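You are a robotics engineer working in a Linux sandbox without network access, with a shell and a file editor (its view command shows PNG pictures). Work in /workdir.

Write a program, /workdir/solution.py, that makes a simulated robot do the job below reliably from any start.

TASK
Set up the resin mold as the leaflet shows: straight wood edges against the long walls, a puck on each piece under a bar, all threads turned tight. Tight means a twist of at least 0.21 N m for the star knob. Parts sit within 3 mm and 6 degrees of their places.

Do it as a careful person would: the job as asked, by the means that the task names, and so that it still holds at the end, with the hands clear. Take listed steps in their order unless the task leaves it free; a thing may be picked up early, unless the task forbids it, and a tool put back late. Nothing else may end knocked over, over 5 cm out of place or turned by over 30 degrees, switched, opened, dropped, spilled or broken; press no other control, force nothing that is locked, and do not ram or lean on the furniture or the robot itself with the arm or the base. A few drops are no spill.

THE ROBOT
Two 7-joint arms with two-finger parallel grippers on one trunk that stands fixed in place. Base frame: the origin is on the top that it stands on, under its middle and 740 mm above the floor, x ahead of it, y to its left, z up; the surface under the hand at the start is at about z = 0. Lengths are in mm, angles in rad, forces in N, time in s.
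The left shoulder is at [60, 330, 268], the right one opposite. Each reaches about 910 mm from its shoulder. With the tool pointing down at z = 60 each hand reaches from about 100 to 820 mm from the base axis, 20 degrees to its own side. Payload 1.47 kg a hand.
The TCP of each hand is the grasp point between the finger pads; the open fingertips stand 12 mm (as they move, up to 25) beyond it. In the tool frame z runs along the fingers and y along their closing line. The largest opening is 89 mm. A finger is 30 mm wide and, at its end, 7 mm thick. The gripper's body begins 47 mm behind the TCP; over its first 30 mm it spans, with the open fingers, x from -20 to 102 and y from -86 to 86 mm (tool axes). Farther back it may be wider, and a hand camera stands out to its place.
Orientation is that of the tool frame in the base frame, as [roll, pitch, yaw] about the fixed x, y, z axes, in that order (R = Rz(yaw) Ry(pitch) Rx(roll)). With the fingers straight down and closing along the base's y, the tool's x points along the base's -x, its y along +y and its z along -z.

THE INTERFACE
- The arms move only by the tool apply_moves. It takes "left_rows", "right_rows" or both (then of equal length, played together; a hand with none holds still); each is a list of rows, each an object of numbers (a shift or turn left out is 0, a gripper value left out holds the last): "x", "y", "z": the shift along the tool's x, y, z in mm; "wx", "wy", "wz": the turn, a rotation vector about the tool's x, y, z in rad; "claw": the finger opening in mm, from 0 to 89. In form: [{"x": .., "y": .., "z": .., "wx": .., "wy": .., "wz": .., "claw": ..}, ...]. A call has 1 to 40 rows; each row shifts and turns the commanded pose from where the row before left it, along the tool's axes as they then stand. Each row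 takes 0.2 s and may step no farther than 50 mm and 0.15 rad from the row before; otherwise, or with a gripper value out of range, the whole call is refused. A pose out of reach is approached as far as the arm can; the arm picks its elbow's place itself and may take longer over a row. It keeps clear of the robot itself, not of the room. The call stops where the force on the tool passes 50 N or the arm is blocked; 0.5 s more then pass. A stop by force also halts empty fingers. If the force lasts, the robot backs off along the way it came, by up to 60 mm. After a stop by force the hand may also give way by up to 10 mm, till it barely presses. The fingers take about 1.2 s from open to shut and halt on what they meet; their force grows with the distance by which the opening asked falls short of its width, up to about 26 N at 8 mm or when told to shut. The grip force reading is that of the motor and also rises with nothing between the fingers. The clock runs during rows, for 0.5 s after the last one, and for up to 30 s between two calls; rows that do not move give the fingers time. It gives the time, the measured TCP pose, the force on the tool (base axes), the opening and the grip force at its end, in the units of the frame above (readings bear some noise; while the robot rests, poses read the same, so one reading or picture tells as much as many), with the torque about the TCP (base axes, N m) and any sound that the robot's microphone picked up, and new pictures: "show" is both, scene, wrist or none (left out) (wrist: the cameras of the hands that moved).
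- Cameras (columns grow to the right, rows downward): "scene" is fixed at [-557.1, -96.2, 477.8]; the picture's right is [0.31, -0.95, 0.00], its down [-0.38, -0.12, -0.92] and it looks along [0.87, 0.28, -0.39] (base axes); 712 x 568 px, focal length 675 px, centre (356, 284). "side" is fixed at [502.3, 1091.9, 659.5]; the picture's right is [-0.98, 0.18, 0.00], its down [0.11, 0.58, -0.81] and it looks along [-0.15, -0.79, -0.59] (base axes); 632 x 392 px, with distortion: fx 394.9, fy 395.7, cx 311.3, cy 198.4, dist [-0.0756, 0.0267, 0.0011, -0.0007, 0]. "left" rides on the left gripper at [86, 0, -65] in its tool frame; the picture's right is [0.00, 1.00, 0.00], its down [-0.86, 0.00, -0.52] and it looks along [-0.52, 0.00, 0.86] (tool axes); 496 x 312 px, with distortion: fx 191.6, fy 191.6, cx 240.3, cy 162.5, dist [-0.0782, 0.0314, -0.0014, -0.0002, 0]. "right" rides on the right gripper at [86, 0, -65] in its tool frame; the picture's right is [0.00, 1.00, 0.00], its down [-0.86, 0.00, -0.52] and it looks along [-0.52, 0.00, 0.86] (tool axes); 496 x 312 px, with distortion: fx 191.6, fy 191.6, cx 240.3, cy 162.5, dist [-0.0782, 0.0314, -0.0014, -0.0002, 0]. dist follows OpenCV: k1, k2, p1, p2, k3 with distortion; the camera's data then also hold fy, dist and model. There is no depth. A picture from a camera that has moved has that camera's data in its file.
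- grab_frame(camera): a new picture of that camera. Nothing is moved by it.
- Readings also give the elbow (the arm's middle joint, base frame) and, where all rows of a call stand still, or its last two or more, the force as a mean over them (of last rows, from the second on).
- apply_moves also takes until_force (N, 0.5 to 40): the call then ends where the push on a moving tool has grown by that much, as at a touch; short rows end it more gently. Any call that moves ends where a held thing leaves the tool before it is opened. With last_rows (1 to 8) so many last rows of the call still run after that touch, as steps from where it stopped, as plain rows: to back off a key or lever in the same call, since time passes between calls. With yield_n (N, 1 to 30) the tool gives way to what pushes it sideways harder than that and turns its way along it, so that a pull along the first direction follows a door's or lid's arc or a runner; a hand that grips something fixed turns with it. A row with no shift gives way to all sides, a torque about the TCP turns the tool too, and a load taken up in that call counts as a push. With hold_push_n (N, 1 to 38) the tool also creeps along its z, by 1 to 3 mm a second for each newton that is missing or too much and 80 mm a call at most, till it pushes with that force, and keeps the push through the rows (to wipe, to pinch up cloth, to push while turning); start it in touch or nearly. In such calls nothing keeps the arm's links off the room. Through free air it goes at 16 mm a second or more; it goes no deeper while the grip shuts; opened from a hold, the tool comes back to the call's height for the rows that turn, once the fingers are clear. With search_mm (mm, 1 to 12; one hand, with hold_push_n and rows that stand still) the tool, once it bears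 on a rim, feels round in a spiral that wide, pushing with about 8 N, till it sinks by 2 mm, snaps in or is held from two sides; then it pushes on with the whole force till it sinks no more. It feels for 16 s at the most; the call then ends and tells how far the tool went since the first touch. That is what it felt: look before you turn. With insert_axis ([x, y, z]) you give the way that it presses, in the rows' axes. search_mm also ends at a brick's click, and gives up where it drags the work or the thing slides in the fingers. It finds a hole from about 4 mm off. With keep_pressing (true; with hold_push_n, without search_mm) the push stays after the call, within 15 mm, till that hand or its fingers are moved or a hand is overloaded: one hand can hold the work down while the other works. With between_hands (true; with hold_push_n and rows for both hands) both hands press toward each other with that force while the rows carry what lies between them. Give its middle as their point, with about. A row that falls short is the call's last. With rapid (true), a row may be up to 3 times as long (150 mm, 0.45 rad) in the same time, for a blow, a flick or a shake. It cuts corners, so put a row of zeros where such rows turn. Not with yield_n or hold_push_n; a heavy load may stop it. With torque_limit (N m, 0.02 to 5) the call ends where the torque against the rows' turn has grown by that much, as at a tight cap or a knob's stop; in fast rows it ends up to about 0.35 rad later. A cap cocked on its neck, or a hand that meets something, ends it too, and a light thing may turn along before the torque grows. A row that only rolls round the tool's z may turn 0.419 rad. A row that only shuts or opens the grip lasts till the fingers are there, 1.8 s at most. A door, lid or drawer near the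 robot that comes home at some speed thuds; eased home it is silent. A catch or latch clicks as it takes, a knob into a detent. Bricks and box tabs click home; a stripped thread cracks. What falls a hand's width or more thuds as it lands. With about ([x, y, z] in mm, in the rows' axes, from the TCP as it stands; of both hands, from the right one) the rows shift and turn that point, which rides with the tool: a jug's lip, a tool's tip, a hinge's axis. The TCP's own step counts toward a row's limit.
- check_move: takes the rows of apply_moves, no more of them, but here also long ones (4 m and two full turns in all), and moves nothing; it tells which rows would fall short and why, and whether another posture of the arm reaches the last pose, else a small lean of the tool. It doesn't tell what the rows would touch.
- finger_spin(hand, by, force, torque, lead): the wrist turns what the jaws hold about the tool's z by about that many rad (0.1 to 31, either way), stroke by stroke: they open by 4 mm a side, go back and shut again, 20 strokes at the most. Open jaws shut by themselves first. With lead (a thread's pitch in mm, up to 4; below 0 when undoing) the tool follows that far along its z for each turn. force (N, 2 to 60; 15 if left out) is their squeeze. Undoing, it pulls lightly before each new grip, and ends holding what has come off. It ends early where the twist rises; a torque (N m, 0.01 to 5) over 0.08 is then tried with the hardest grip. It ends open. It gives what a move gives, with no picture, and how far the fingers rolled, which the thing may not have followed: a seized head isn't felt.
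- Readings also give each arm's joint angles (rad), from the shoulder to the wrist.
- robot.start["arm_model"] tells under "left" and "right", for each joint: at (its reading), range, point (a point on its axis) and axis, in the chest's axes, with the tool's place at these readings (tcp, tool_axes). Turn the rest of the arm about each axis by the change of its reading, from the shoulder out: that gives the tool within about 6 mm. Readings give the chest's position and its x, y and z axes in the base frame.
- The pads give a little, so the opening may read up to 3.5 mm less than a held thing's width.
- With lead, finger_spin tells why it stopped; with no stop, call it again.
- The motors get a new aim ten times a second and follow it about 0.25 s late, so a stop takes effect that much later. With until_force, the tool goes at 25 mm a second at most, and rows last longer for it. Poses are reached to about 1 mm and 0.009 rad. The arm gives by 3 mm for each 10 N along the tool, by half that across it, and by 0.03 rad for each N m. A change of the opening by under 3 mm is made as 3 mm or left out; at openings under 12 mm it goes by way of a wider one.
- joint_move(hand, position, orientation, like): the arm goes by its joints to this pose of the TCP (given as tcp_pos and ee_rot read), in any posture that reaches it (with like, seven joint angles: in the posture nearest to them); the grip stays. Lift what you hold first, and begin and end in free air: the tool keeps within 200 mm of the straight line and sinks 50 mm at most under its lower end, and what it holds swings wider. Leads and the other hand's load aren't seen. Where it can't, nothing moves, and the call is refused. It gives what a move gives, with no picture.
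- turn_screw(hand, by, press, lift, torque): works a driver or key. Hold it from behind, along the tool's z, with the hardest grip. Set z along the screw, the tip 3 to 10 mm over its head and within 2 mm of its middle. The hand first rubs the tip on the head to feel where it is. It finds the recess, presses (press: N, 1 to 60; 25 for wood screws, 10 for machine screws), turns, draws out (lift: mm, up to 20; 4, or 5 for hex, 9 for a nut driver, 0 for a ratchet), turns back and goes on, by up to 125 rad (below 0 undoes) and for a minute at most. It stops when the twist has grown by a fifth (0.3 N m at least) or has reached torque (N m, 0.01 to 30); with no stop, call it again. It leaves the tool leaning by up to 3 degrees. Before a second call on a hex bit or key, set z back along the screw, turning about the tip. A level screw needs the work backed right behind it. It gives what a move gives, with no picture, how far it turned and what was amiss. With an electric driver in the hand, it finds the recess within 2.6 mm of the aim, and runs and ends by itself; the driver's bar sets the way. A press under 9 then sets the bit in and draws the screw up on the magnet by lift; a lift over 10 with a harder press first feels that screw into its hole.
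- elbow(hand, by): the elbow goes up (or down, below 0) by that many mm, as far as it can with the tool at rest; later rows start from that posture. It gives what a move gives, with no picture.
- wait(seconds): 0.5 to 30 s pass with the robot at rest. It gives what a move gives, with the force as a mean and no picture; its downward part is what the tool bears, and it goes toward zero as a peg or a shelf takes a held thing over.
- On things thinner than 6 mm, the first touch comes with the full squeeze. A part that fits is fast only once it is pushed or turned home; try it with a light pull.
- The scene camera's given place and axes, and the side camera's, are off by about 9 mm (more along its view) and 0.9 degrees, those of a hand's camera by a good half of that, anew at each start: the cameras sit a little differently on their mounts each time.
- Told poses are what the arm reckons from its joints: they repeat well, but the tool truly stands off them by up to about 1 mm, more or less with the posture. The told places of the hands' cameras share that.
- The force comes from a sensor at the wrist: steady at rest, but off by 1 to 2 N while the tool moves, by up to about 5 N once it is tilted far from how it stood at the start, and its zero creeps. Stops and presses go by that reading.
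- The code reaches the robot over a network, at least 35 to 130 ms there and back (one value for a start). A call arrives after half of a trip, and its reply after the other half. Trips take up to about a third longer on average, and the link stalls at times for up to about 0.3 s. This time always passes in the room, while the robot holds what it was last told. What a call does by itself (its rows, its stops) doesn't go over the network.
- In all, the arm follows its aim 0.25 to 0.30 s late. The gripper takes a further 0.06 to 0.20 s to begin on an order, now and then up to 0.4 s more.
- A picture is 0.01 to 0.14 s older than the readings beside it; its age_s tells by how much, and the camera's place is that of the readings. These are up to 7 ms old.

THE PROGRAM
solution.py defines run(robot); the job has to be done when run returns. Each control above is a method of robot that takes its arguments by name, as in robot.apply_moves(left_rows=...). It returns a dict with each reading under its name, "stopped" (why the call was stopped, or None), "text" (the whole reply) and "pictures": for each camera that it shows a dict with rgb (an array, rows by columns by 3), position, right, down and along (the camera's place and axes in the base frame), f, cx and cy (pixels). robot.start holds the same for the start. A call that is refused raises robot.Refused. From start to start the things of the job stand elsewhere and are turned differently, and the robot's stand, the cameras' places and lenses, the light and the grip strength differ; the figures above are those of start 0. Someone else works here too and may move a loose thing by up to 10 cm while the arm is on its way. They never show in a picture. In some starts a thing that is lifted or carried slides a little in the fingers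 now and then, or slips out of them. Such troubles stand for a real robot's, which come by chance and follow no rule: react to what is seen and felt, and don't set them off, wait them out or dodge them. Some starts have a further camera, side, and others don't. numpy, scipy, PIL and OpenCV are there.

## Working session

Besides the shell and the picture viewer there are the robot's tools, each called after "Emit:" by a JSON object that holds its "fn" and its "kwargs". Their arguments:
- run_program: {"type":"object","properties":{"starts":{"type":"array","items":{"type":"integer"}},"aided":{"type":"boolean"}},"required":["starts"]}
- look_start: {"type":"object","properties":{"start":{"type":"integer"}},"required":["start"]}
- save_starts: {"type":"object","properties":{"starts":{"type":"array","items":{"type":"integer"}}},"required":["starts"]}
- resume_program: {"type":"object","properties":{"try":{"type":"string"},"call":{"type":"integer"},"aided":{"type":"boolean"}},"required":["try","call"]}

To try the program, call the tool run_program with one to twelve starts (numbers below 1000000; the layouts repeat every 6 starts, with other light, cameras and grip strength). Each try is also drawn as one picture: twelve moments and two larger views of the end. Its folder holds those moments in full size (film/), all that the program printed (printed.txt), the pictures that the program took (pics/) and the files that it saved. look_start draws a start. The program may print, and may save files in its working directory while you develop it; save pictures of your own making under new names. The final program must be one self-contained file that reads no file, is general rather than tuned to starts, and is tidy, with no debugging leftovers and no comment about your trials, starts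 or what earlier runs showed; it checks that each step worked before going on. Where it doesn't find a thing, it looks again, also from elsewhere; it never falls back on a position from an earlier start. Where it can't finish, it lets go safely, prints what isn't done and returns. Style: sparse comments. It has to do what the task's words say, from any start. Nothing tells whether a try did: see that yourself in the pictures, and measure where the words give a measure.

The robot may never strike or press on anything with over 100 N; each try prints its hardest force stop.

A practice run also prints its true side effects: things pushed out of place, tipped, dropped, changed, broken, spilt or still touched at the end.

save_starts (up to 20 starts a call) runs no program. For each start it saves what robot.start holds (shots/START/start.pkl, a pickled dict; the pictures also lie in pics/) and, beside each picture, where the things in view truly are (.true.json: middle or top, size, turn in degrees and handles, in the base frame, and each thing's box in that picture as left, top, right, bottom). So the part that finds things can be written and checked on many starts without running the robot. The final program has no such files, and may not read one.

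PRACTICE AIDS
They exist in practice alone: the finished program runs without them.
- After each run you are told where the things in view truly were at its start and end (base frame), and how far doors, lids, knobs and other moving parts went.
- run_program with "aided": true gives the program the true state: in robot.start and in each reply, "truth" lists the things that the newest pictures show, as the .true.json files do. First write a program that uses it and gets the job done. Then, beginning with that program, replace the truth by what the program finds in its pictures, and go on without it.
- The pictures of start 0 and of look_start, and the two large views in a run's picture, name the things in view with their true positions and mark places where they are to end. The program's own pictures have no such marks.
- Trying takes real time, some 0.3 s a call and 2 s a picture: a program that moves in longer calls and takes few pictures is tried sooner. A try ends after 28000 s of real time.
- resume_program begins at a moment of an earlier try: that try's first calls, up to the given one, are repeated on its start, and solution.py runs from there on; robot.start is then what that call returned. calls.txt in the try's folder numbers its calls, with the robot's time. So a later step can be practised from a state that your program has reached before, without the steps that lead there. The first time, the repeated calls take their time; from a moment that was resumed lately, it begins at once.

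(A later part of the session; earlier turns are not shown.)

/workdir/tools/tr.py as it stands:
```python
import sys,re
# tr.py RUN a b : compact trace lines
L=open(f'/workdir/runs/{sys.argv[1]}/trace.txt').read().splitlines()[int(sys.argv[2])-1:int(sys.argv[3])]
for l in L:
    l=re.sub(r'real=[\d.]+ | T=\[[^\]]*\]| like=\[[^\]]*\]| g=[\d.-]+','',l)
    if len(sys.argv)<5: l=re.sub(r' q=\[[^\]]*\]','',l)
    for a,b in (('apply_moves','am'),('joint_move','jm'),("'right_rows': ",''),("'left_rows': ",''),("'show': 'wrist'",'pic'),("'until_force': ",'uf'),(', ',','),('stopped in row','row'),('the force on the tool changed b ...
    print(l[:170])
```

```bash
cd /workdir; sed -n '/^c567 /,/^c745 /p' runs/029_start0/log.txt | cut -c1-200 | head -70; python tools/tr.py 029_start0 565 590 q | cut -c1-200;  python tools/tr.py 029_start0 697 730 q | cut -c1-200
```

```text
c567 p139 LETTING GO puck [300.5 -211.1 142.3] [0.35 0 0.94]
c569 p139 trouble the puck slipped out
c574 p140 mold 1.67 [46, 46] [-0.3 2.0 0.0|0 0 -1]
c575 p140 trouble the left arm finds no free way
c579 p141 mold 1.63 [49, 49] [0.2 -1.0 0.0|0 0 -1]
c581 p142 @
c586 p143 traces puck [305.2 -202] 30
c591 p144 traces puck [278.1 -289.1] 29
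c595 p145 traces puck [340 -20] 0
c599 p146 traces puck [220 -380] 31
c607 p147 traces puck [275.2 -293.4] 35
c614 p148 traces puck [100 -260] 27
c619 p149 traces puck [272.8 -284.5] 29
c625 p150 traces puck [100 -20] 0
c627 p151 traces puck [220 100] 0
c629 p152 traces puck [-20 -140] 1
c632 p153 traces puck [460 100] 0
c634 p154 traces puck [340 220] 0
c637 p155 traces puck [-20 100] 0
c639 p156 traces puck [100 220] 0
c649 p157 traces puck [-140 -20] 5
c653 p158 traces puck [580 220] 0
c656 p159 traces puck [220 340] 0
c658 p160 traces puck [460 340] 0
c665 p161 traces puck [-140 220] 0
c670 p162 traces puck [-20 340] 0
c675 p163 traces puck [-260 100] 0
c679 p164 traces puck [340 460] 0
c682 p165 traces puck [820 220] 11
c684 p166 traces puck [700 340] 0
c687 p167 traces puck [100 460] 0
c689 p168 traces puck [580 460] 0
c691 p169 traces puck [220 580] 0
c693 p170 traces puck [460 580] 0
c695 p171 traces puck [820 460] 0
c697 p172 traces puck [700 580] 0
c697 p172 trouble a puck was not found
c701 p173 mold 1.65 [49, 49] [-0.1 0.7 0.0|0 0 0]
c703 p174 @
c707 p175 traces puck [305.2 -202] 30
c712 p176 traces puck [278.1 -289.1] 26
c718 p177 traces puck [276.5 -290.9] 29
c718 p177 rests True [0.94 0.85] [1 0]
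c718 p177 rests False [0.94 0.94] [1 1]
c718 p177 free 0.94 0.94 False
c718 p177 found puck [276.4 -291.3 8] [0 0 1] -2.02 [0.96 0.02 0.13]
c718 p177 puck left [229 -179] -> [384 132] slot 0.00 3.80 3.00 [0.38 0.83 0.99 1.91 -0.89 0.92 -2.37] [0.88 0.01 -0.34 2.57 0 0.57 -0.13]
c721 p177 trouble the left arm finds no free way
c725 p178 mold 1.61 [50, 50] [0.1 -0.4 0.0|0 0 1]
c727 p179 @
c727 p179 puck right [229 -179] -> [322 182] slot 1.00 2.50 2.50 [0.59 -0.19 0.03 2.9 0.25 0.66 -2.74] [0.99 0.53 0.02 1.82 0.35 0.8 -1.7]
c740 p182 held [-0.4 -0.1 0.1|-0 0 -0] 12 [-0.7 -0.1 0.7|-0 0 -0] 18
c740 p182 base [-1.4 -0.8 -0.0|0 -0 0] 194 [0.25 0.34]
c740 p182 off [-0.8 -1.0 -0.2|2 -0 -4]
c743 p183 held [-0.3 -0.1 0.1|-0 0 -0] 20 [-0.5 -0.1 0.2|-0 0 -0] 16
c743 p183 base [-0.0 0.1 -0.1|0 -0 -0] 109 [0.4 0.39]
c743 p183 off [-0.1 0.5 -0.0|-2 -0 6]
c745 p183 left 0.16
565 t=1085.0 am left {2} p=[306.0,-201.0,28.3] F=[-0.2,0.1,1.0] w=24.9 q=[1.04,0.65,0.1,1.74,-0.09,0.76,-0.9]
566 t=1086.9 am left {6} p=[306.3,-201.9,133.9] F=[0.3,-0.2,0.4] w=24.9 q=[1.02,0.48,0.14,1.67,-0.07,0.99,-0.91]
567 t=1088.6 am left {5} p=[305.9,-202.2,168.8] F=[0.1,0.1,0.5] w=24.9 q=[0.85,0.33,0.21,1.87,0.33,0.79,-1.25]
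568 t=1090.2 am left {3} p=[305.9,-201.6,168.7] F=[0.0,0.0,0.9] w=49.6 q=[0.85,0.33,0.21,1.87,0.33,0.79,-1.25] TEXT left joints allow a turn about the tool's z of: [2.618
569 t=1092.0 am left {2} p=[305.9,-201.6,168.6] F=[-0.1,0.2,0.9] w=0.0 q=[0.85,0.33,0.21,1.87,0.33,0.79,-1.25]
570 t=1093.3 am left {2} p=[305.9,-201.6,168.7] F=[-0.1,0.1,0.8] w=4.0 q=[0.85,0.33,0.21,1.87,0.33,0.79,-1.25]
571 t=1095.4 am left {2} p=[305.9,-201.6,168.6] F=[0.0,0.0,0.9] w=88.7 q=[0.85,0.33,0.21,1.87,0.33,0.79,-1.25]
572 t=1097.7 jm left {} p=[265.4,-190.5,433.9] F=[0.1,0.0,0.1] w=88.7 q=[0.79,0.03,0.29,1.56,0.33,1.22,-1.43]
573 t=1100.3 jm left {} p=[401.4,226.4,241.6] F=[-0.1,-0.1,0.6] w=88.7 q=[0.03,-0.22,-0.01,2.25,0.44,1.38,-2.22]
574 t=1102.0 am left {1,pic} p=[401.2,227.7,241.6] F=[0.0,0.1,0.6] w=88.7 q=[0.02,-0.22,-0.01,2.26,0.44,1.38,-2.22]
575 t=1104.2 jm left {} p=[378.0,362.1,325.5] F=[0.0,0.1,0.7] w=88.7 q=[-0.11,-0.55,0.01,2.26,0.0,1.42,-1.5]
576 t=1105.3 am left {2} p=[378.1,361.7,325.2] F=[0.0,0.0,0.8] w=88.7 q=[-0.11,-0.54,0.01,2.26,0.0,1.42,-1.5]
577 t=1106.3 am left {2} p=[378.1,361.7,325.2] F=[0.2,0.1,1.0] w=88.7 q=[-0.11,-0.54,0.01,2.26,0.0,1.42,-1.5]
578 t=1108.1 jm left {} p=[403.0,226.7,241.1] F=[0.0,0.2,0.7] w=88.7 q=[0.01,-0.21,0.01,2.25,0.44,1.38,-2.22]
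579 t=1109.0 am left {1,pic} p=[403.1,226.8,241.2] F=[-0.1,0.2,0.8] w=88.7 q=[0.01,-0.21,0.01,2.25,0.44,1.38,-2.22]
580 t=1110.7 jm left {} p=[377.1,394.4,191.6] F=[0.0,-0.1,0.7] w=88.7 q=[-0.46,-0.28,-0.03,2.46,0.45,1.25,-2.27]
581 t=1111.5 am left {1,pic} p=[377.4,393.5,191.6] F=[-0.2,0.0,0.7] w=88.7 q=[-0.46,-0.28,-0.03,2.46,0.45,1.24,-2.27]
582 t=1114.3 jm right {} p=[272.0,-240.9,324.5] F=[1.4,-0.3,-0.9] w=45.2 q=[0.39,-0.86,0.01,2.44,0.01,1.56,0.09]
583 t=1119.4 jm left {} p=[346.0,-84.5,215.9] F=[0.0,0.3,0.8] w=88.7 q=[0.41,-0.04,0.71,2.23,-0.7,0.78,1.0]
584 t=1120.7 jm left {} p=[282.6,-176.9,176.6] F=[-0.3,0.3,0.9] w=88.7 q=[0.62,0.19,0.65,2.13,-0.89,0.67,1.41]
585 t=1121.7 jm left {} p=[275.4,-185.0,142.9] F=[0.0,0.1,1.0] w=88.7 q=[0.63,0.27,0.63,2.14,-0.94,0.59,1.45]
586 t=1122.5 am left {1,pic} p=[275.7,-184.8,143.1] F=[-0.2,0.0,0.9] w=88.7 q=[0.63,0.27,0.63,2.14,-0.94,0.59,1.45]
587 t=1126.4 jm left {} p=[114.4,14.6,325.3] F=[0.0,0.4,0.9] w=88.7 q=[1.46,-0.55,-0.04,2.27,-0.03,1.42,1.48]
588 t=1127.8 jm left {} p=[98.8,103.8,325.6] F=[-0.1,0.0,0.8] w=88.7 q=[1.38,-0.87,0.01,2.45,0.01,1.56,1.47]
589 t=1129.3 jm right {} p=[314.7,-135.7,324.8] F=[1.2,-0.4,-0.7] w=45.2 q=[0.66,-0.54,-0.0,2.26,-0.01,1.42,0.1]
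590 t=1134.1 jm left {} p=[220.9,-256.0,129.8] F=[-0.2,0.3,0.9] w=88.7 q=[1.36,0.45,-0.01,1.79,-0.27,0.75,-2.13]
697 t=1358.0 am left {1,pic} p=[665.6,579.4,142.3] F=[-0.5,0.1,1.0] w=88.7 q=[-0.25,0.47,-0.18,1.83,0.65,0.45,-0.93]
698 t=1359.1 am left {2} p=[665.6,579.4,142.3] F=[-0.5,0.3,1.0] w=88.7 q=[-0.25,0.47,-0.18,1.83,0.65,0.45,-0.93]
699 t=1360.2 am left {2} p=[665.6,579.4,142.3] F=[-0.5,0.1,1.1] w=88.7 q=[-0.25,0.47,-0.18,1.83,0.65,0.45,-0.93]
700 t=1362.7 jm left {} p=[401.7,227.0,240.9] F=[-0.6,0.0,1.1] w=88.7 q=[-0.05,-0.22,0.06,2.26,0.45,1.39,-2.24]
701 t=1363.5 am left {1,pic} p=[402.3,227.4,241.1] F=[-0.3,0.1,0.9] w=88.7 q=[-0.05,-0.22,0.06,2.25,0.45,1.39,-2.24]
702 t=1366.3 jm left {} p=[633.3,579.0,190.8] F=[-0.5,0.2,0.6] w=88.7 q=[-0.34,0.3,-0.12,1.94,0.51,0.51,-0.83]
703 t=1367.1 am left {1,pic} p=[633.3,578.6,191.2] F=[-0.5,0.3,1.0] w=88.7 q=[-0.33,0.3,-0.12,1.94,0.51,0.5,-0.83]
704 t=1371.3 jm left {} p=[461.4,24.7,246.1] F=[-0.4,0.0,0.9] w=88.7 q=[1.04,-0.0,-0.41,2.03,0.07,0.97,0.4]
705 t=1373.0 jm left {} p=[219.9,-110.8,172.8] F=[-0.3,0.3,0.8] w=88.7 q=[1.29,0.02,-0.06,2.2,-0.05,0.86,0.76]
706 t=1375.0 jm left {} p=[275.6,-184.7,142.7] F=[-0.8,0.0,1.1] w=88.7 q=[2.26,0.4,-1.04,2.21,-0.03,0.36,0.81]
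707 t=1375.8 am left {1,pic} p=[275.9,-184.4,142.5] F=[-0.6,0.5,0.8] w=88.7 q=[2.26,0.4,-1.04,2.21,-0.03,0.36,0.81]
708 t=1378.4 jm left {} p=[153.6,120.2,324.8] F=[-0.8,0.1,1.1] w=88.7 q=[1.1,-0.87,0.03,2.45,0.02,1.56,0.78]
709 t=1380.7 jm right {} p=[99.0,-103.2,325.0] F=[1.7,-0.1,-0.6] w=45.2 q=[1.36,-0.87,0.02,2.45,0.02,1.56,-0.05]
710 t=1382.7 jm left {} p=[357.4,1.5,432.8] F=[-0.4,0.4,0.8] w=88.7 q=[0.89,-0.22,-0.08,1.73,0.05,1.46,-0.03]
711 t=1384.7 jm left {} p=[268.1,-306.5,213.9] F=[-0.6,0.0,1.2] w=88.7 q=[1.15,0.59,0.07,1.32,0.18,1.08,-0.96]
712 t=1385.5 am left {1,pic} p=[268.2,-306.4,213.9] F=[-0.6,0.1,0.7] w=88.7 q=[1.15,0.59,0.07,1.32,0.18,1.08,-0.96]
713 t=1388.0 jm left {} p=[338.4,-100.9,347.9] F=[-0.3,-0.2,0.6] w=88.7 q=[0.93,0.06,-0.01,1.66,0.17,1.36,-1.02]
714 t=1390.3 jm left {} p=[355.2,203.7,325.0] F=[-0.3,-0.1,0.8] w=88.7 q=[0.4,-0.54,0.0,2.26,0.0,1.42,-0.96]
715 t=1392.9 jm right {} p=[271.9,-240.7,325.0] F=[1.4,0.2,-0.5] w=45.2 q=[0.39,-0.87,0.01,2.45,0.0,1.56,-0.06]
716 t=1396.5 jm left {} p=[137.8,-131.2,242.4] F=[-0.5,0.0,0.8] w=88.7 q=[1.71,-0.05,-0.3,2.06,-0.03,1.08,-1.93]
717 t=1398.2 jm left {} p=[219.9,-257.9,130.6] F=[-0.3,0.4,0.9] w=88.7 q=[1.76,0.5,-0.46,1.78,0.04,0.74,-2.33]
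718 t=1399.0 am left {1,pic} p=[220.0,-257.8,130.8] F=[-0.4,0.2,0.9] w=88.7 q=[1.76,0.49,-0.46,1.79,0.04,0.74,-2.33]
719 t=1413.0 jm left {} p=[139.6,-143.4,190.3] F=[-0.4,0.0,0.9] w=88.7 q=[1.58,0.05,-0.17,2.1,-0.01,0.96,-2.21]
720 t=1414.6 jm left {} p=[141.0,57.7,320.0] F=[-0.8,0.7,1.2] w=88.7 q=[1.39,-0.53,-0.07,2.24,-0.04,1.59,-1.7]
721 t=1416.0 jm left {} p=[99.0,103.7,324.9] F=[-0.4,0.2,0.8] w=88.7 q=[1.37,-0.87,0.02,2.45,0.01,1.56,-1.52]
722 t=1417.0 am left {2} p=[99.2,103.5,325.1] F=[-0.6,0.1,0.8] w=88.7 q=[1.37,-0.87,0.02,2.45,0.01,1.56,-1.52]
723 t=1418.1 am left {2} p=[99.2,103.5,325.1] F=[-0.4,0.1,1.0] w=88.7 q=[1.37,-0.87,0.02,2.45,0.01,1.56,-1.52]
724 t=1421.5 jm left {} p=[402.7,226.4,241.2] F=[-0.8,0.0,0.9] w=88.7 q=[0.01,-0.21,0.01,2.25,0.44,1.39,-2.22]
725 t=1422.4 am left {1,pic} p=[402.8,226.4,241.3] F=[-0.8,0.1,0.9] w=88.7 q=[0.01,-0.21,0.01,2.25,0.44,1.39,-2.22]
726 t=1425.6 jm left {} p=[125.6,87.5,191.6] F=[-0.2,0.2,0.7] w=88.7 q=[1.7,-0.43,-0.58,2.51,0.07,1.4,-2.48]
727 t=1426.4 am left {1,pic} p=[125.7,87.5,191.6] F=[-0.2,0.2,1.1] w=88.7 q=[1.7,-0.43,-0.58,2.51,0.07,1.4,-2.48]
728 t=1442.1 jm left {} p=[360.1,439.6,324.9] F=[-0.4,0.4,0.7] w=88.7 q=[-0.36,-0.55,0.01,2.27,0.01,1.42,-1.5]
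729 t=1445.8 jm right {} p=[234.9,-179.4,135.7] F=[1.6,0.0,-0.3] w=45.2 q=[0.58,-0.55,0.01,2.79,0.16,1.12,-2.64]
730 t=1447.7 am right {2} p=[234.9,-179.4,135.7] F=[1.8,0.1,-0.5] w=88.3 q=[0.58,-0.55,0.01,2.79,0.16,1.12,-2.64]
```

```bash
cd /workdir; cat dev/t_plan.py; cat tools/pics.py; python tools/pics.py 029_start0 2 1.3 30 31 32 53
```

```text
from data import *
import sol,state,time
job=state.load(vars(sol),None,'/workdir/runs/'+sys.argv[1]); job.grasps={k:grasps(k) for k in GRIPS}
for kind,slots in STEPS:
    slots=job.open_slots(slots)
    if slots: break
parts=[p for p in job.world.parts if p.kind is kind and not p.done]; job.ways_in={}
print(kind.name,[p.pose[:2,3] for p in parts],len(job.grasps[kind]))
for f in (job.direct_plan,job.fetch_plan,job.push_plan):
    t=time.time(); p=f(kind,parts,slots); print(f.__name__,round(time.time()-t,1),p and (p[0],p[1].name,getattr(p[2],'pose',p[2])[:3],p[3].pose[:2,3],p[3].cost,p[4].pose[:2,3] if hasattr(p[4],"pose") else p[4]))
import sys,pickle,cv2,numpy as np
# pics.py run cols scale idx... -> view/a.png
run,cols,sc=sys.argv[1],int(sys.argv[2]),float(sys.argv[3])
import glob
P=pickle.load(open(glob.glob(f'/workdir/runs/{run}*/pics.pkl')[0],'rb'))
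idx=[]
for a in sys.argv[4:]: idx+=list(range(len(P))[slice(*[int(x) if x else None for x in a.split(':')])]) if ':' in a else [int(a)%len(P)]
ims=[]
for i in idx:
    im=cv2.resize(np.uint8(P[i][1]['rgb']),None,fx=sc,fy=sc,interpolation=cv2.INTER_CUBIC if sc>1 else cv2.INTER_AREA); cv2.putText(im,f'{i} {P[i][0]} t{P[i][3]:.0f}',(4,14),0,.45,(255,255,0),1); ims.append(im)
ims+=[0*ims[0]]*(-len(ims)%cols)
cv2.imwrite('/workdir/view/a.png',np.vstack([np.hstack(ims[i:i+cols]) for i in range(0,len(ims),cols)])[...,::-1])
```

View /workdir/view/a.png

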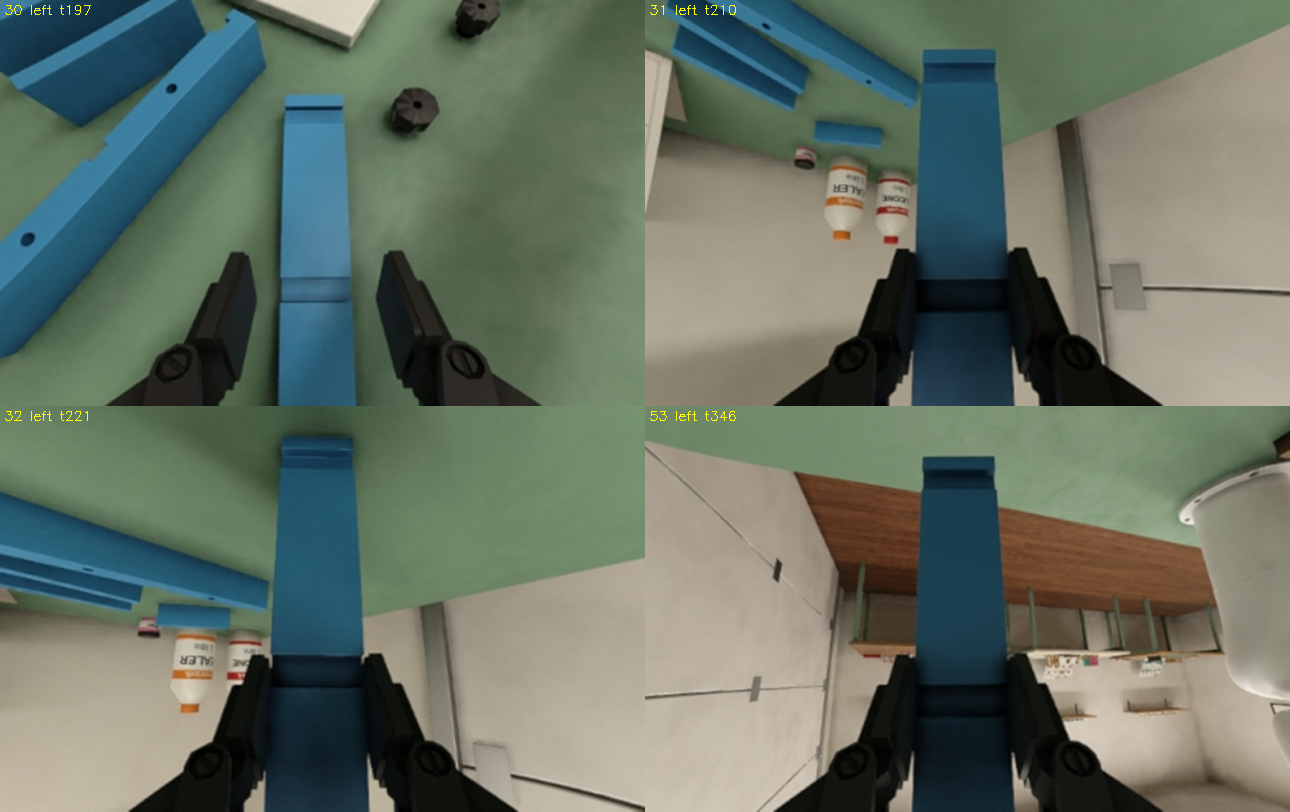

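```bash
cd /workdir; sed -n '/^c163 p50 long/,/^c200 /p' runs/029_start0/log.txt | cut -c1-200 | head -20; python tools/tr.py 029_start0 171 181 q | cut -c1-200; for s in 1 3 5; do echo == $s; grep -A4 -E "spot.*\[-?1 -?0 -?0\] \[[^]]*\] \[[^]]*\]$" runs/029_start$s/log.txt | cut -c1-150; done
```

```text
c163 p50 long wall left [449 547] -> [450 593] spot 0.70 2.20 2.00 [-1.04 0.79 0.39 1.64 0.22 1.37 -2.52] [-0.21 0.6 -0.13 1.58 -0.49 1.53 -0.7] [0 1 0] [1 0 0] [-0.71 -0.71 0] [6.85 19.35 20]
c174 p53 held [0.4 -0.2 -0.1|-0 -0 1] 121 [-0.6 0.0 -0.1|-0 -0 12] 122
c174 p53 off [-0.6 1.2 0.6|1 5 -0]
c177 p53 left 0.85
c180 p54 @
c180 p54 long wall left [467 629] -> [370 520] spot 1.30 1.70 3.80 [-0.44 -0.05 -0.16 2.52 -1.76 0.32 -1.05] [-2.26 -0.54 1.58 2.88 2.11 1.04 -2.46] [-1 -0 -0] [0 0 1] [0.71 0 -0.71] [-14.64 0 35.07]
c198 p57 held [-0.6 -0.3 -0.1|0 -0 1] 105 [-1.2 -0.3 0.7|1 -7 1] 117
c198 p57 off [-0.1 0.4 -0.1|2 -1 2]
c201 p57 left -1.26
c204 p58 @
c204 p58 long wall left [370 521] -> [441 159] slot 0.00 1.60 1.80 [-0.75 0.04 0.2 2.63 -0.02 0.47 -0.54] [0.41 0.14 0.01 2.44 -0 0.57 1.32]
c216 p61 held [-0.1 -0.2 0.1|0 1 -0] 103 [-0.4 -0.2 0.3|1 7 -0] 114
c216 p61 base [0.3 0.1 0.1|-0 -0 -2] 96 [0.7 0.42]
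c216 p61 off [0.5 0.3 0.0|2 1 -4]
c219 p62 held [-0.0 -0.0 0.1|0 0 -0] 107 [-0.1 -0.0 0.3|-0 4 -0] 113
c219 p62 base [0.4 -0.1 0.1|-0 -0 0] 93 [0.73 0.42]
c219 p62 off [0.5 -0.1 0.0|-5 -4 -4]
c221 p62 left 0.31
c224 p63 base [0.4 -0.1 0.0|-0 0 1] 349 [0.42 0.27]
c224 p63 free z [-0.3 -0.1 -0.5|-0 -0 2]
171 t=340.4 am left {2} p=[467.8,538.1,29.5] F=[-0.2,0.3,0.6] w=40.1 q=[-1.02,0.77,0.39,1.69,0.24,1.35,-2.53]
172 t=342.2 am left {6} p=[467.8,537.8,134.4] F=[-0.4,0.0,-1.5] w=40.1 q=[-1.06,0.58,0.43,1.66,0.28,1.54,-2.47]
173 t=345.6 jm left {} p=[476.5,600.4,301.4] F=[-0.2,0.0,-1.4] w=40.1 q=[-0.22,0.46,-0.1,1.32,-0.54,1.88,-0.87]
174 t=346.5 am left {1,pic} p=[476.3,600.4,301.1] F=[-0.1,0.2,-1.4] w=40.1 q=[-0.22,0.46,-0.1,1.32,-0.54,1.88,-0.87]
175 t=346.5 check_move left {9} real=0.2
176 t=354.4 am left {36,uf6} p=[476.0,600.5,139.5] F=[-0.1,0.0,-1.2] w=40.1 q=[-0.24,0.59,-0.09,1.58,-0.52,1.55,-0.69]
177 t=356.3 am left {8,uf5} p=[476.3,600.6,135.2] F=[-0.5,0.3,0.7] w=40.1 q=[-0.24,0.59,-0.09,1.58,-0.52,1.54,-0.68] STOP row 6 (left hand): force; the commanded pose now
178 t=357.7 am left {2} p=[476.3,600.6,135.2] F=[-0.1,-0.1,0.5] w=55.7 q=[-0.24,0.59,-0.09,1.58,-0.52,1.54,-0.68]
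179 t=360.2 am left {9} p=[476.5,600.8,300.8] F=[-0.4,0.1,0.4] w=55.7 q=[-0.21,0.47,-0.12,1.31,-0.54,1.89,-0.88]
180 t=361.0 am left {1,pic} p=[476.6,600.9,300.9] F=[-0.4,0.0,0.5] w=55.7 q=[-0.21,0.47,-0.12,1.31,-0.54,1.89,-0.88]
181 t=371.0 jm left {} p=[449.0,599.0,301.0] F=[-0.4,0.3,0.8] w=55.7 q=[-0.26,-0.42,-0.24,2.48,-0.98,0.56,-1.89]
== 1
c113 p36 cross wall left [426 379] -> [383 390] spot 2.00 2.40 1.60 [-1 0.8 0.8 1.89 -0.14 1.35 -2.47] [0.19 0.3 0 2.25 -0.6 1.24 -0.46] [0 1 0] [1 0 
c124 p39 held [-0.7 0.1 -0.4|-0 -3 -0] 58 [-0.9 -0.6 -0.3|-0 -7 -17] 63
c124 p39 off [-0.2 1.1 0.2|1 2 6]
c127 p39 left 0.43
c130 p40 @
--
c302 p80 maple piece right [242 32] -> [170 34] spot 0.50 2.40 1.60 [0.44 0.47 0.43 2.12 0.35 1.04 -2.52] [0.67 0.2 0.23 2.48 1 0.91 0.61] [-0 -0 -1] 
c313 p83 held [0.9 0.6 -0.1|-0 0 2] 35 [0.9 0.3 -1.4|-0 -19 12] 44
c313 p83 off [0.5 0.6 -0.5|-6 -1 -1]
c316 p83 left -0.26
c319 p84 @
== 3
c75 p26 long wall right [145 55] -> [90 -140] spot 4.50 3.60 6.40 [0.7 0.13 0.07 2.66 1.2 0.85 -2.67] [2.76 -0.4 -1.12 2.29 -0.19 1.83 0.28] [0 1 0] [
c88 p29 held [-0.7 -0.1 0.5|0 4 -1] 174 [-0.3 -1.0 0.5|0 4 -7] 172
c88 p29 off [-0.1 -0.8 0.1|1 2 -8]
c91 p29 left 0.59
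c94 p30 @
--
c232 p65 cross wall right [230 -64] -> [260 -37] spot 2.00 2.00 1.80 [1.64 0.35 -0.28 2.36 -0.59 1.06 2.67] [0.87 0.55 -0.03 1.83 0.24 1.52 0.21] [0 1
c241 p67 trouble the cross wall slipped out
c245 p68 mold 1.67 [76, 76] [0.1 -0.2 0.0|0 0 2]
c247 p69 @
c249 p70 traces cross wall [240.3 -45.08] 473
--
c253 p72 cross wall right [237 -62] -> [237 -60] spot 2.00 1.90 1.70 [1.06 0.32 0.32 2.4 -0.88 1.12 2.77] [0.97 0.48 0.09 1.94 -0.03 1.51 0.03] [0 1 0
c266 p75 held [-0.3 -0.1 0.1|0 -1 -0] 67 [-0.9 -1.9 0.2|0 -2 -5] 70
c266 p75 off [-0.4 -0.0 0.4|-0 -4 -1]
c269 p75 left 0.41
c272 p76 @
== 5
c89 p32 long wall left [556 441] -> [443 480] spot 0.70 2.90 1.60 [1.79 -0.76 -1.98 2.46 -2.22 0.96 2.18] [0.02 0.29 -0.03 2.05 -0.68 1.32 -0.7] [0 1 
c101 p35 held [0.5 -0.2 -0.1|-0 -0 1] 123 [-0.3 -0.2 -0.2|-0 1 10] 121
c101 p35 off [-0.6 -0.9 0.6|-0 2 -1]
c104 p35 left 0.71
c107 p36 @
```

```bash
cd /workdir; sed -n '83,90p;174,178p' runs/029_start0/trace.txt | cut -c1-250; python tools/pics.py 029_start0 3 0.9 24 25 26 27 28 29 33 46 48 49 50 54
```

```text
83 t=210.5 apply_moves left {'left_rows': 1, 'show': 'wrist'} real=1.4 p=[440.3, 609.9, 301.0] F=[0.0, 0.2, -1.5] T=[0.0, 0.08, -0.02] w=40.1 g=25.7 q=[-0.7, -0.36, -0.09, 2.43, 0.88, 0.67, 1.75]
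84 t=210.5 check_move left {'left_rows': 9} real=0.2
85 t=218.2 apply_moves left {'left_rows': 36, 'until_force': 6} real=10.4 p=[440.1, 611.1, 147.9] F=[0.3, 0.4, 0.3] T=[-0.02, -0.05, -0.01] w=40.5 g=26.4 q=[-0.58, -0.05, -0.17, 2.51, 1.48, 0.5, 1.09] STOP stopped in row 35 (left hand): the force on 
86 t=219.7 apply_moves left {'left_rows': 15, 'until_force': 5} real=2.0 p=[440.8, 610.5, 147.8] F=[-0.1, 0.4, 0.8] T=[0.01, 0.02, 0.0] w=40.5 g=26.2 q=[-0.58, -0.05, -0.16, 2.51, 1.46, 0.49, 1.11] STOP stopped in row 5 (left hand): the force on the 
87 t=220.5 apply_moves left {'left_rows': 1} real=1.0 p=[440.2, 610.4, 147.8] F=[-0.2, 0.0, 2.4] T=[-0.05, -0.01, -0.01] w=40.5 g=26.3 q=[-0.58, -0.05, -0.17, 2.51, 1.46, 0.5, 1.11]
88 t=221.4 apply_moves left {'left_rows': 1, 'show': 'wrist'} real=1.3 p=[440.0, 610.4, 147.8] F=[-0.1, 0.1, 2.8] T=[-0.06, -0.01, -0.01] w=40.5 g=26.1 q=[-0.58, -0.05, -0.17, 2.51, 1.46, 0.5, 1.11]
89 t=223.1 apply_moves left {'left_rows': 5, 'until_force': 6} real=2.2 p=[440.9, 610.0, 147.7] F=[-0.3, 1.0, 1.1] T=[0.05, 0.0, -0.01] w=40.1 g=26.0 q=[-0.58, -0.05, -0.16, 2.51, 1.47, 0.49, 1.1] STOP stopped in row 5 (left hand): the force on the t
90 t=224.6 apply_moves left {'left_rows': 16, 'until_force': 5} real=1.7 p=[441.2, 610.1, 147.6] F=[0.0, 0.2, 0.7] T=[-0.02, -0.04, 0.0] w=40.1 g=26.0 q=[-0.58, -0.05, -0.17, 2.51, 1.47, 0.5, 1.1] STOP stopped in row 5 (left hand): the force on the t
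174 t=346.5 apply_moves left {'left_rows': 1, 'show': 'wrist'} real=1.3 p=[476.3, 600.4, 301.1] F=[-0.1, 0.2, -1.4] T=[-0.11, -0.08, 0.01] w=40.1 g=25.8 q=[-0.22, 0.46, -0.1, 1.32, -0.54, 1.88, -0.87]
175 t=346.5 check_move left {'left_rows': 9} real=0.2
176 t=354.4 apply_moves left {'left_rows': 36, 'until_force': 6} real=10.7 p=[476.0, 600.5, 139.5] F=[-0.1, 0.0, -1.2] T=[-0.09, -0.09, 0.0] w=40.1 g=25.3 q=[-0.24, 0.59, -0.09, 1.58, -0.52, 1.55, -0.69]
177 t=356.3 apply_moves left {'left_rows': 8, 'until_force': 5} real=2.2 p=[476.3, 600.6, 135.2] F=[-0.5, 0.3, 0.7] T=[-0.06, -0.07, -0.02] w=40.1 g=26.0 q=[-0.24, 0.59, -0.09, 1.58, -0.52, 1.54, -0.68] STOP stopped in row 6 (left hand): the force on
178 t=357.7 apply_moves left {'left_rows': 2} real=1.4 p=[476.3, 600.6, 135.2] F=[-0.1, -0.1, 0.5] T=[-0.06, -0.05, 0.0] w=55.7 g=0.0 q=[-0.24, 0.59, -0.09, 1.58, -0.52, 1.54, -0.68]
```

View /workdir/view/a.png

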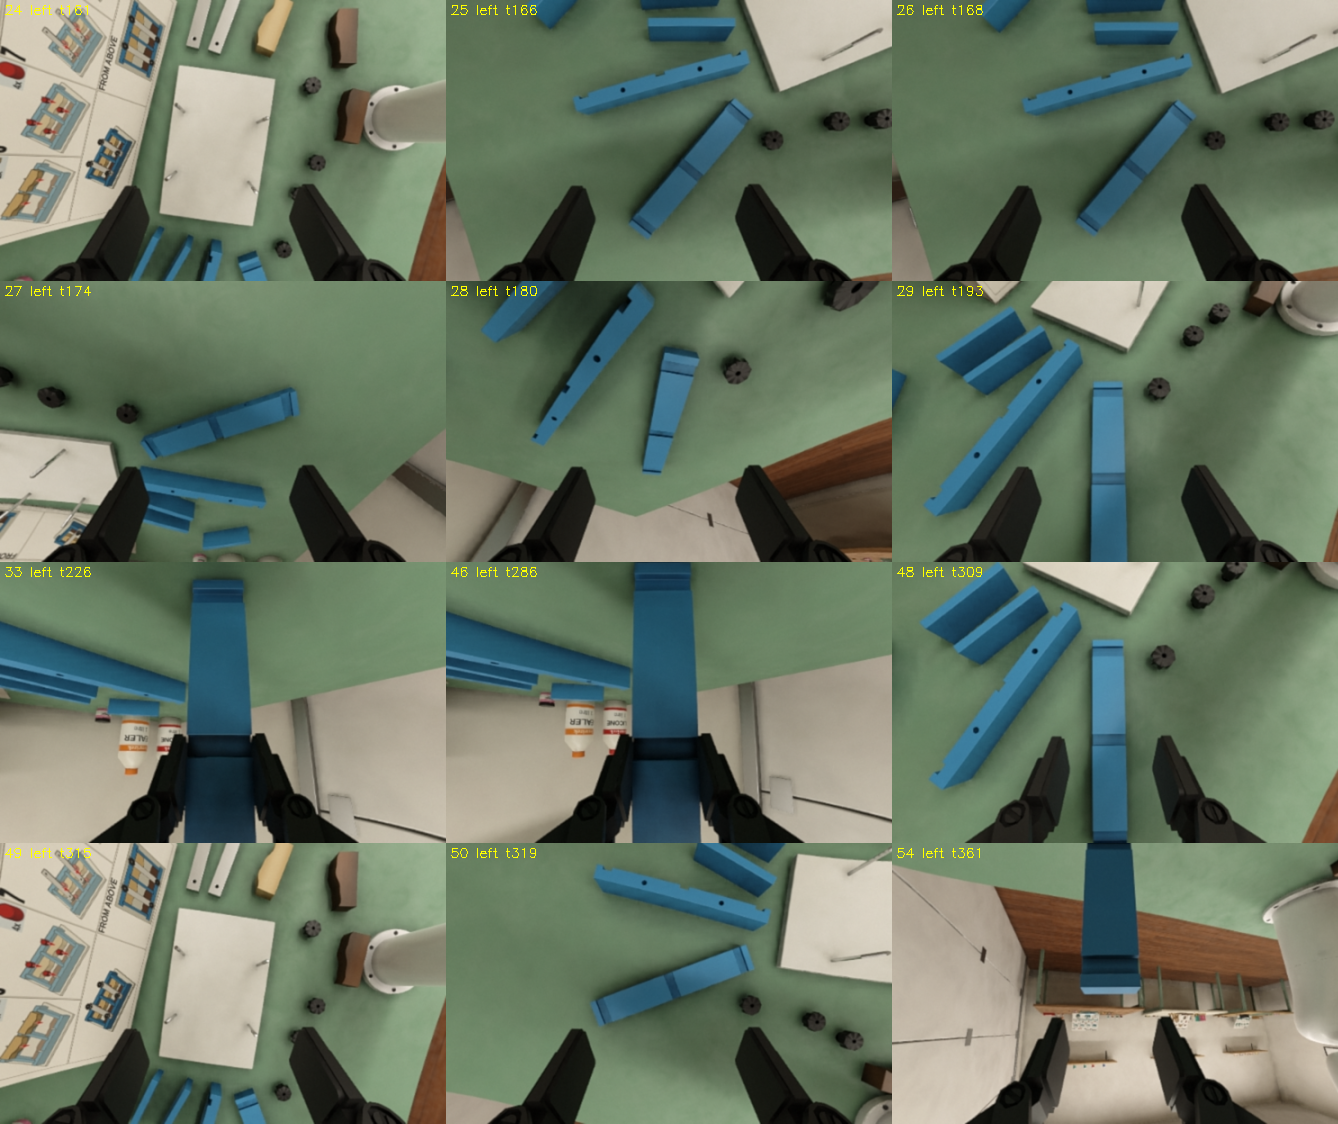

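```bash
cd /workdir; sed -n '/^c362 /,/^c400 /p' runs/029_start3/log.txt | cut -c1-170 | head -40;  sed -n '/^c460 /,/^c505 /p' runs/029_start3/log.txt | cut -c1-170 | head -30; python tools/tr.py 029_start3 370 392 | cut -c1-200; python tools/pics.py 029_start3 3 0.9 98 99 100 101 102 103 115 116 117
```

```text
c362 p97 base [0.2 0.2 -0.2|0 -0 -1] 278 [0.35 0.22]
c362 p97 free z [-0.3 -0.5 -1.1|-0 -56 -9]
c362 p97 left at [2.3 -0.2 0.0|0 0 -14] 71 [1 0.95]
c362 p97 @
c362 p97 walnut piece right [615 -542] -> [470 -207] slot 0.80 2.10 2.80 [-0.39 0.72 0.04 1.59 -0.04 0.83 -0.21] [1.08 0.31 -0.81 2.35 0.4 0.61 0.67]
c374 p100 held [0.4 0.1 -0.2|0 -0 0] 64 [-2.1 0.1 -2.3|0 16 4] 76
c374 p100 base [-0.1 0.0 0.0|0 -0 -1] 129 [0.63 0.39]
c374 p100 off [1.1 -0.1 -0.0|-0 -7 -2]
c377 p101 held [-0.0 -0.2 0.0|0 -0 1] 56 [-2.4 -0.1 -1.1|0 24 4] 65
c377 p101 base [-0.6 0.1 0.0|0 -0 -2] 97 [0.7 0.35]
c377 p101 off [1.3 0.0 -0.0|-0 5 -4]
c379 p101 left 13.94
c380 p101 left 13.74
c382 p102 held [0.0 0.0 0.0|-0 -0 0] 2 [-0.4 0.5 4.6|-1 14 -1] 27
c382 p102 base [-0.1 -0.0 0.0|0 -0 -1] 114 [0.65 0.34]
c382 p102 off [-1.5 0.2 -0.0|0 -12 5]
c384 p102 left 17.29
c385 p102 left 16.09
c386 p102 left 15.39
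c388 p103 held [0.2 0.2 -0.0|-0 0 -1] 21 [1.7 -0.5 4.8|1 52 3] 23
c388 p103 base [-0.0 0.1 -0.1|0 0 0] 100 [0.75 0.36]
c388 p103 off [1.2 1.3 0.0|3 4 -2]
c390 p103 left 16.99
c391 p103 left 16.09
c392 p103 left 14.79
c394 p104 held [0.0 0.1 0.0|-0 0 0] 25 [1.4 -0.5 4.8|1 52 3] 22
c394 p104 base [-0.1 0.1 -0.0|-0 0 0] 106 [0.77 0.35]
c394 p104 off [1.5 -0.1 0.0|-1 -5 2]
c396 p104 left 17.55
c397 p104 left 17.55
c399 p105 held [-0.5 0.2 0.1|-0 -0 -0] 27 [-0.5 0.1 0.6|-0 1 -0] 28
c399 p105 base [-0.1 0.1 0.0|0 0 -0] 106 [0.75 0.35]
c399 p105 off [-0.2 -0.9 -0.0|-2 2 -3]
c401 p105 left 17.62
c402 p105 left 17.52
c404 p106 held [-0.2 0.1 0.0|-0 -0 -0] 28 [-0.4 0.1 -0.1|-0 4 -1] 27
c404 p106 base [-0.1 -0.1 -0.1|0 0 0] 103 [0.75 0.35]
c404 p106 off [-0.7 -1.1 -0.0|-2 2 -4]
c406 p106 left 17.50
c407 p106 left 17.30
c460 p115 trouble the walnut piece did not go in
c463 p116 held [0.4 -0.1 -0.1|0 0 -0] 28 [-4.0 0.1 -6.3|-0 229 -3] 53
c463 p116 off [5.9 2.2 2.7|-3 -437 -4]
c466 p116 left 3.38
c473 p118 mold 1.61 [65, 66] [0.5 0.1 0.0|0 0 1]
c475 p119 @
c475 p119 walnut piece right [616 -540] -> [469 -207] slot 0.50 3.00 2.50 [0.29 0.93 -0.86 1.57 0.79 1.02 2.45] [0.37 0.21 -0.11 2.37 0.04 0.57 -2.21]
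c486 p122 held [0.9 0.1 0.1|-0 0 -1] 74 [1.4 0.0 -0.4|0 -5 -0] 83
c486 p122 base [-1.1 -0.6 -0.1|-0 0 -1] 165 [0.42 0.31]
c486 p122 off [-2.2 0.4 0.0|2 0 2]
c489 p123 held [0.7 -0.1 -0.0|0 1 1] 68 [0.4 -0.0 0.1|-0 11 1] 70
c489 p123 base [-0.2 -0.1 -0.1|-0 0 -1] 134 [0.44 0.3]
c489 p123 off [-0.3 -0.9 0.0|2 2 0]
c491 p123 left 0.26
c494 p124 base [-0.3 0.1 -0.1|-0 0 1] 164 [0.45 0.31]
c494 p124 free z [0.4 -0.5 -0.7|0 31 -12]
c494 p124 left at [-0.4 17.5 0.0|0 0 -10] 100 [1 0.98]
c494 p124 @
c497 p125 base [0.5 0.2 -0.1|-0 -0 -1] 241 [0.46 0.22]
c502 p125 pinch -0.20 [-0.5 -0.5 5.6]
c505 p126 base [-0.1 0.1 -0.3|-0 -0 -1] 244 [0.48 0.22]
370 t=768.9 am right {10,uf6} p=[635.5,-543.3,35.1] F=[0.7,-0.1,0.4] w=52.5
371 t=770.5 am right {2} p=[635.6,-543.4,35.1] F=[1.0,-0.3,0.3] w=41.3
372 t=772.6 am right {7} p=[634.1,-542.9,140.3] F=[0.4,-0.4,0.0] w=41.3
373 t=775.2 jm right {} p=[483.9,-220.0,138.8] F=[0.6,-0.4,-0.1] w=41.3
374 t=776.1 am right {1,pic} p=[484.8,-219.9,139.7] F=[0.9,-0.5,-0.2] w=41.3
375 t=776.1 check_move right {5} real=0.2
376 t=779.3 am right {12,uf6} p=[484.5,-219.7,94.9] F=[0.1,0.1,-0.3] w=41.3
377 t=780.1 am right {1,pic} p=[484.4,-219.6,94.8] F=[0.2,0.2,-0.1] w=41.3
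378 t=782.0 am right {6,uf6} p=[483.1,-219.2,94.2] F=[0.4,0.0,0.2] w=41.3
379 t=785.7 am right {24,uf5} p=[483.4,-218.7,64.4] F=[0.5,-0.2,1.7] w=41.3 STOP row 15 (right hand): force; the commanded pose now lies on the row's line,as far along as
380 t=787.4 am right {17,uf8} p=[484.1,-218.8,64.2] F=[0.6,-0.2,1.0] w=41.3 STOP row 5 (right hand): force; the commanded pose now lies on the row's line,as far along as 
381 t=789.0 am right {5} p=[482.8,-219.1,103.0] F=[0.4,-0.2,-0.1] w=41.3
382 t=789.9 am right {1,pic} p=[482.8,-219.0,102.6] F=[0.5,-0.2,0.1] w=41.3
383 t=791.6 am right {5,uf6} p=[484.3,-219.5,89.9] F=[0.9,0.2,0.1] w=41.3
384 t=795.1 am right {23,uf5} p=[484.7,-219.8,63.3] F=[1.3,-1.1,0.1] w=41.3 STOP row 14 (right hand): force; the commanded pose now lies on the row's line,as far along as
385 t=797.1 am right {17,uf8} p=[484.7,-219.5,62.1] F=[0.9,-0.7,0.6] w=41.3 STOP row 7 (right hand): force; the commanded pose now lies on the row's line,as far along as 
386 t=799.0 am right {16,uf10} p=[485.0,-219.2,61.4] F=[0.3,-0.4,1.2] w=41.3 STOP row 6 (right hand): force; the commanded pose now lies on the row's line,as far along as
387 t=800.6 am right {5} p=[483.9,-220.2,98.0] F=[0.5,-0.1,0.2] w=41.3
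388 t=801.5 am right {1,pic} p=[484.1,-220.2,98.1] F=[0.5,-0.2,0.1] w=41.3
389 t=803.2 am right {5,uf6} p=[484.1,-217.9,89.5] F=[0.3,-0.3,0.1] w=41.3
390 t=806.7 am right {23,uf5} p=[485.3,-218.7,63.1] F=[2.3,-2.1,-0.2] w=41.3 STOP row 14 (right hand): force; the commanded pose now lies on the row's line,as far along a
391 t=808.6 am right {17,uf8} p=[485.0,-218.8,62.2] F=[1.4,-0.9,0.5] w=41.3 STOP row 6 (right hand): force; the commanded pose now lies on the row's line,as far along as 
392 t=810.8 am right {17,uf10} p=[485.4,-218.8,60.9] F=[3.0,-1.3,0.5] w=41.3 STOP row 7 (right hand): force; the commanded pose now lies on the row's line,as far along as
```

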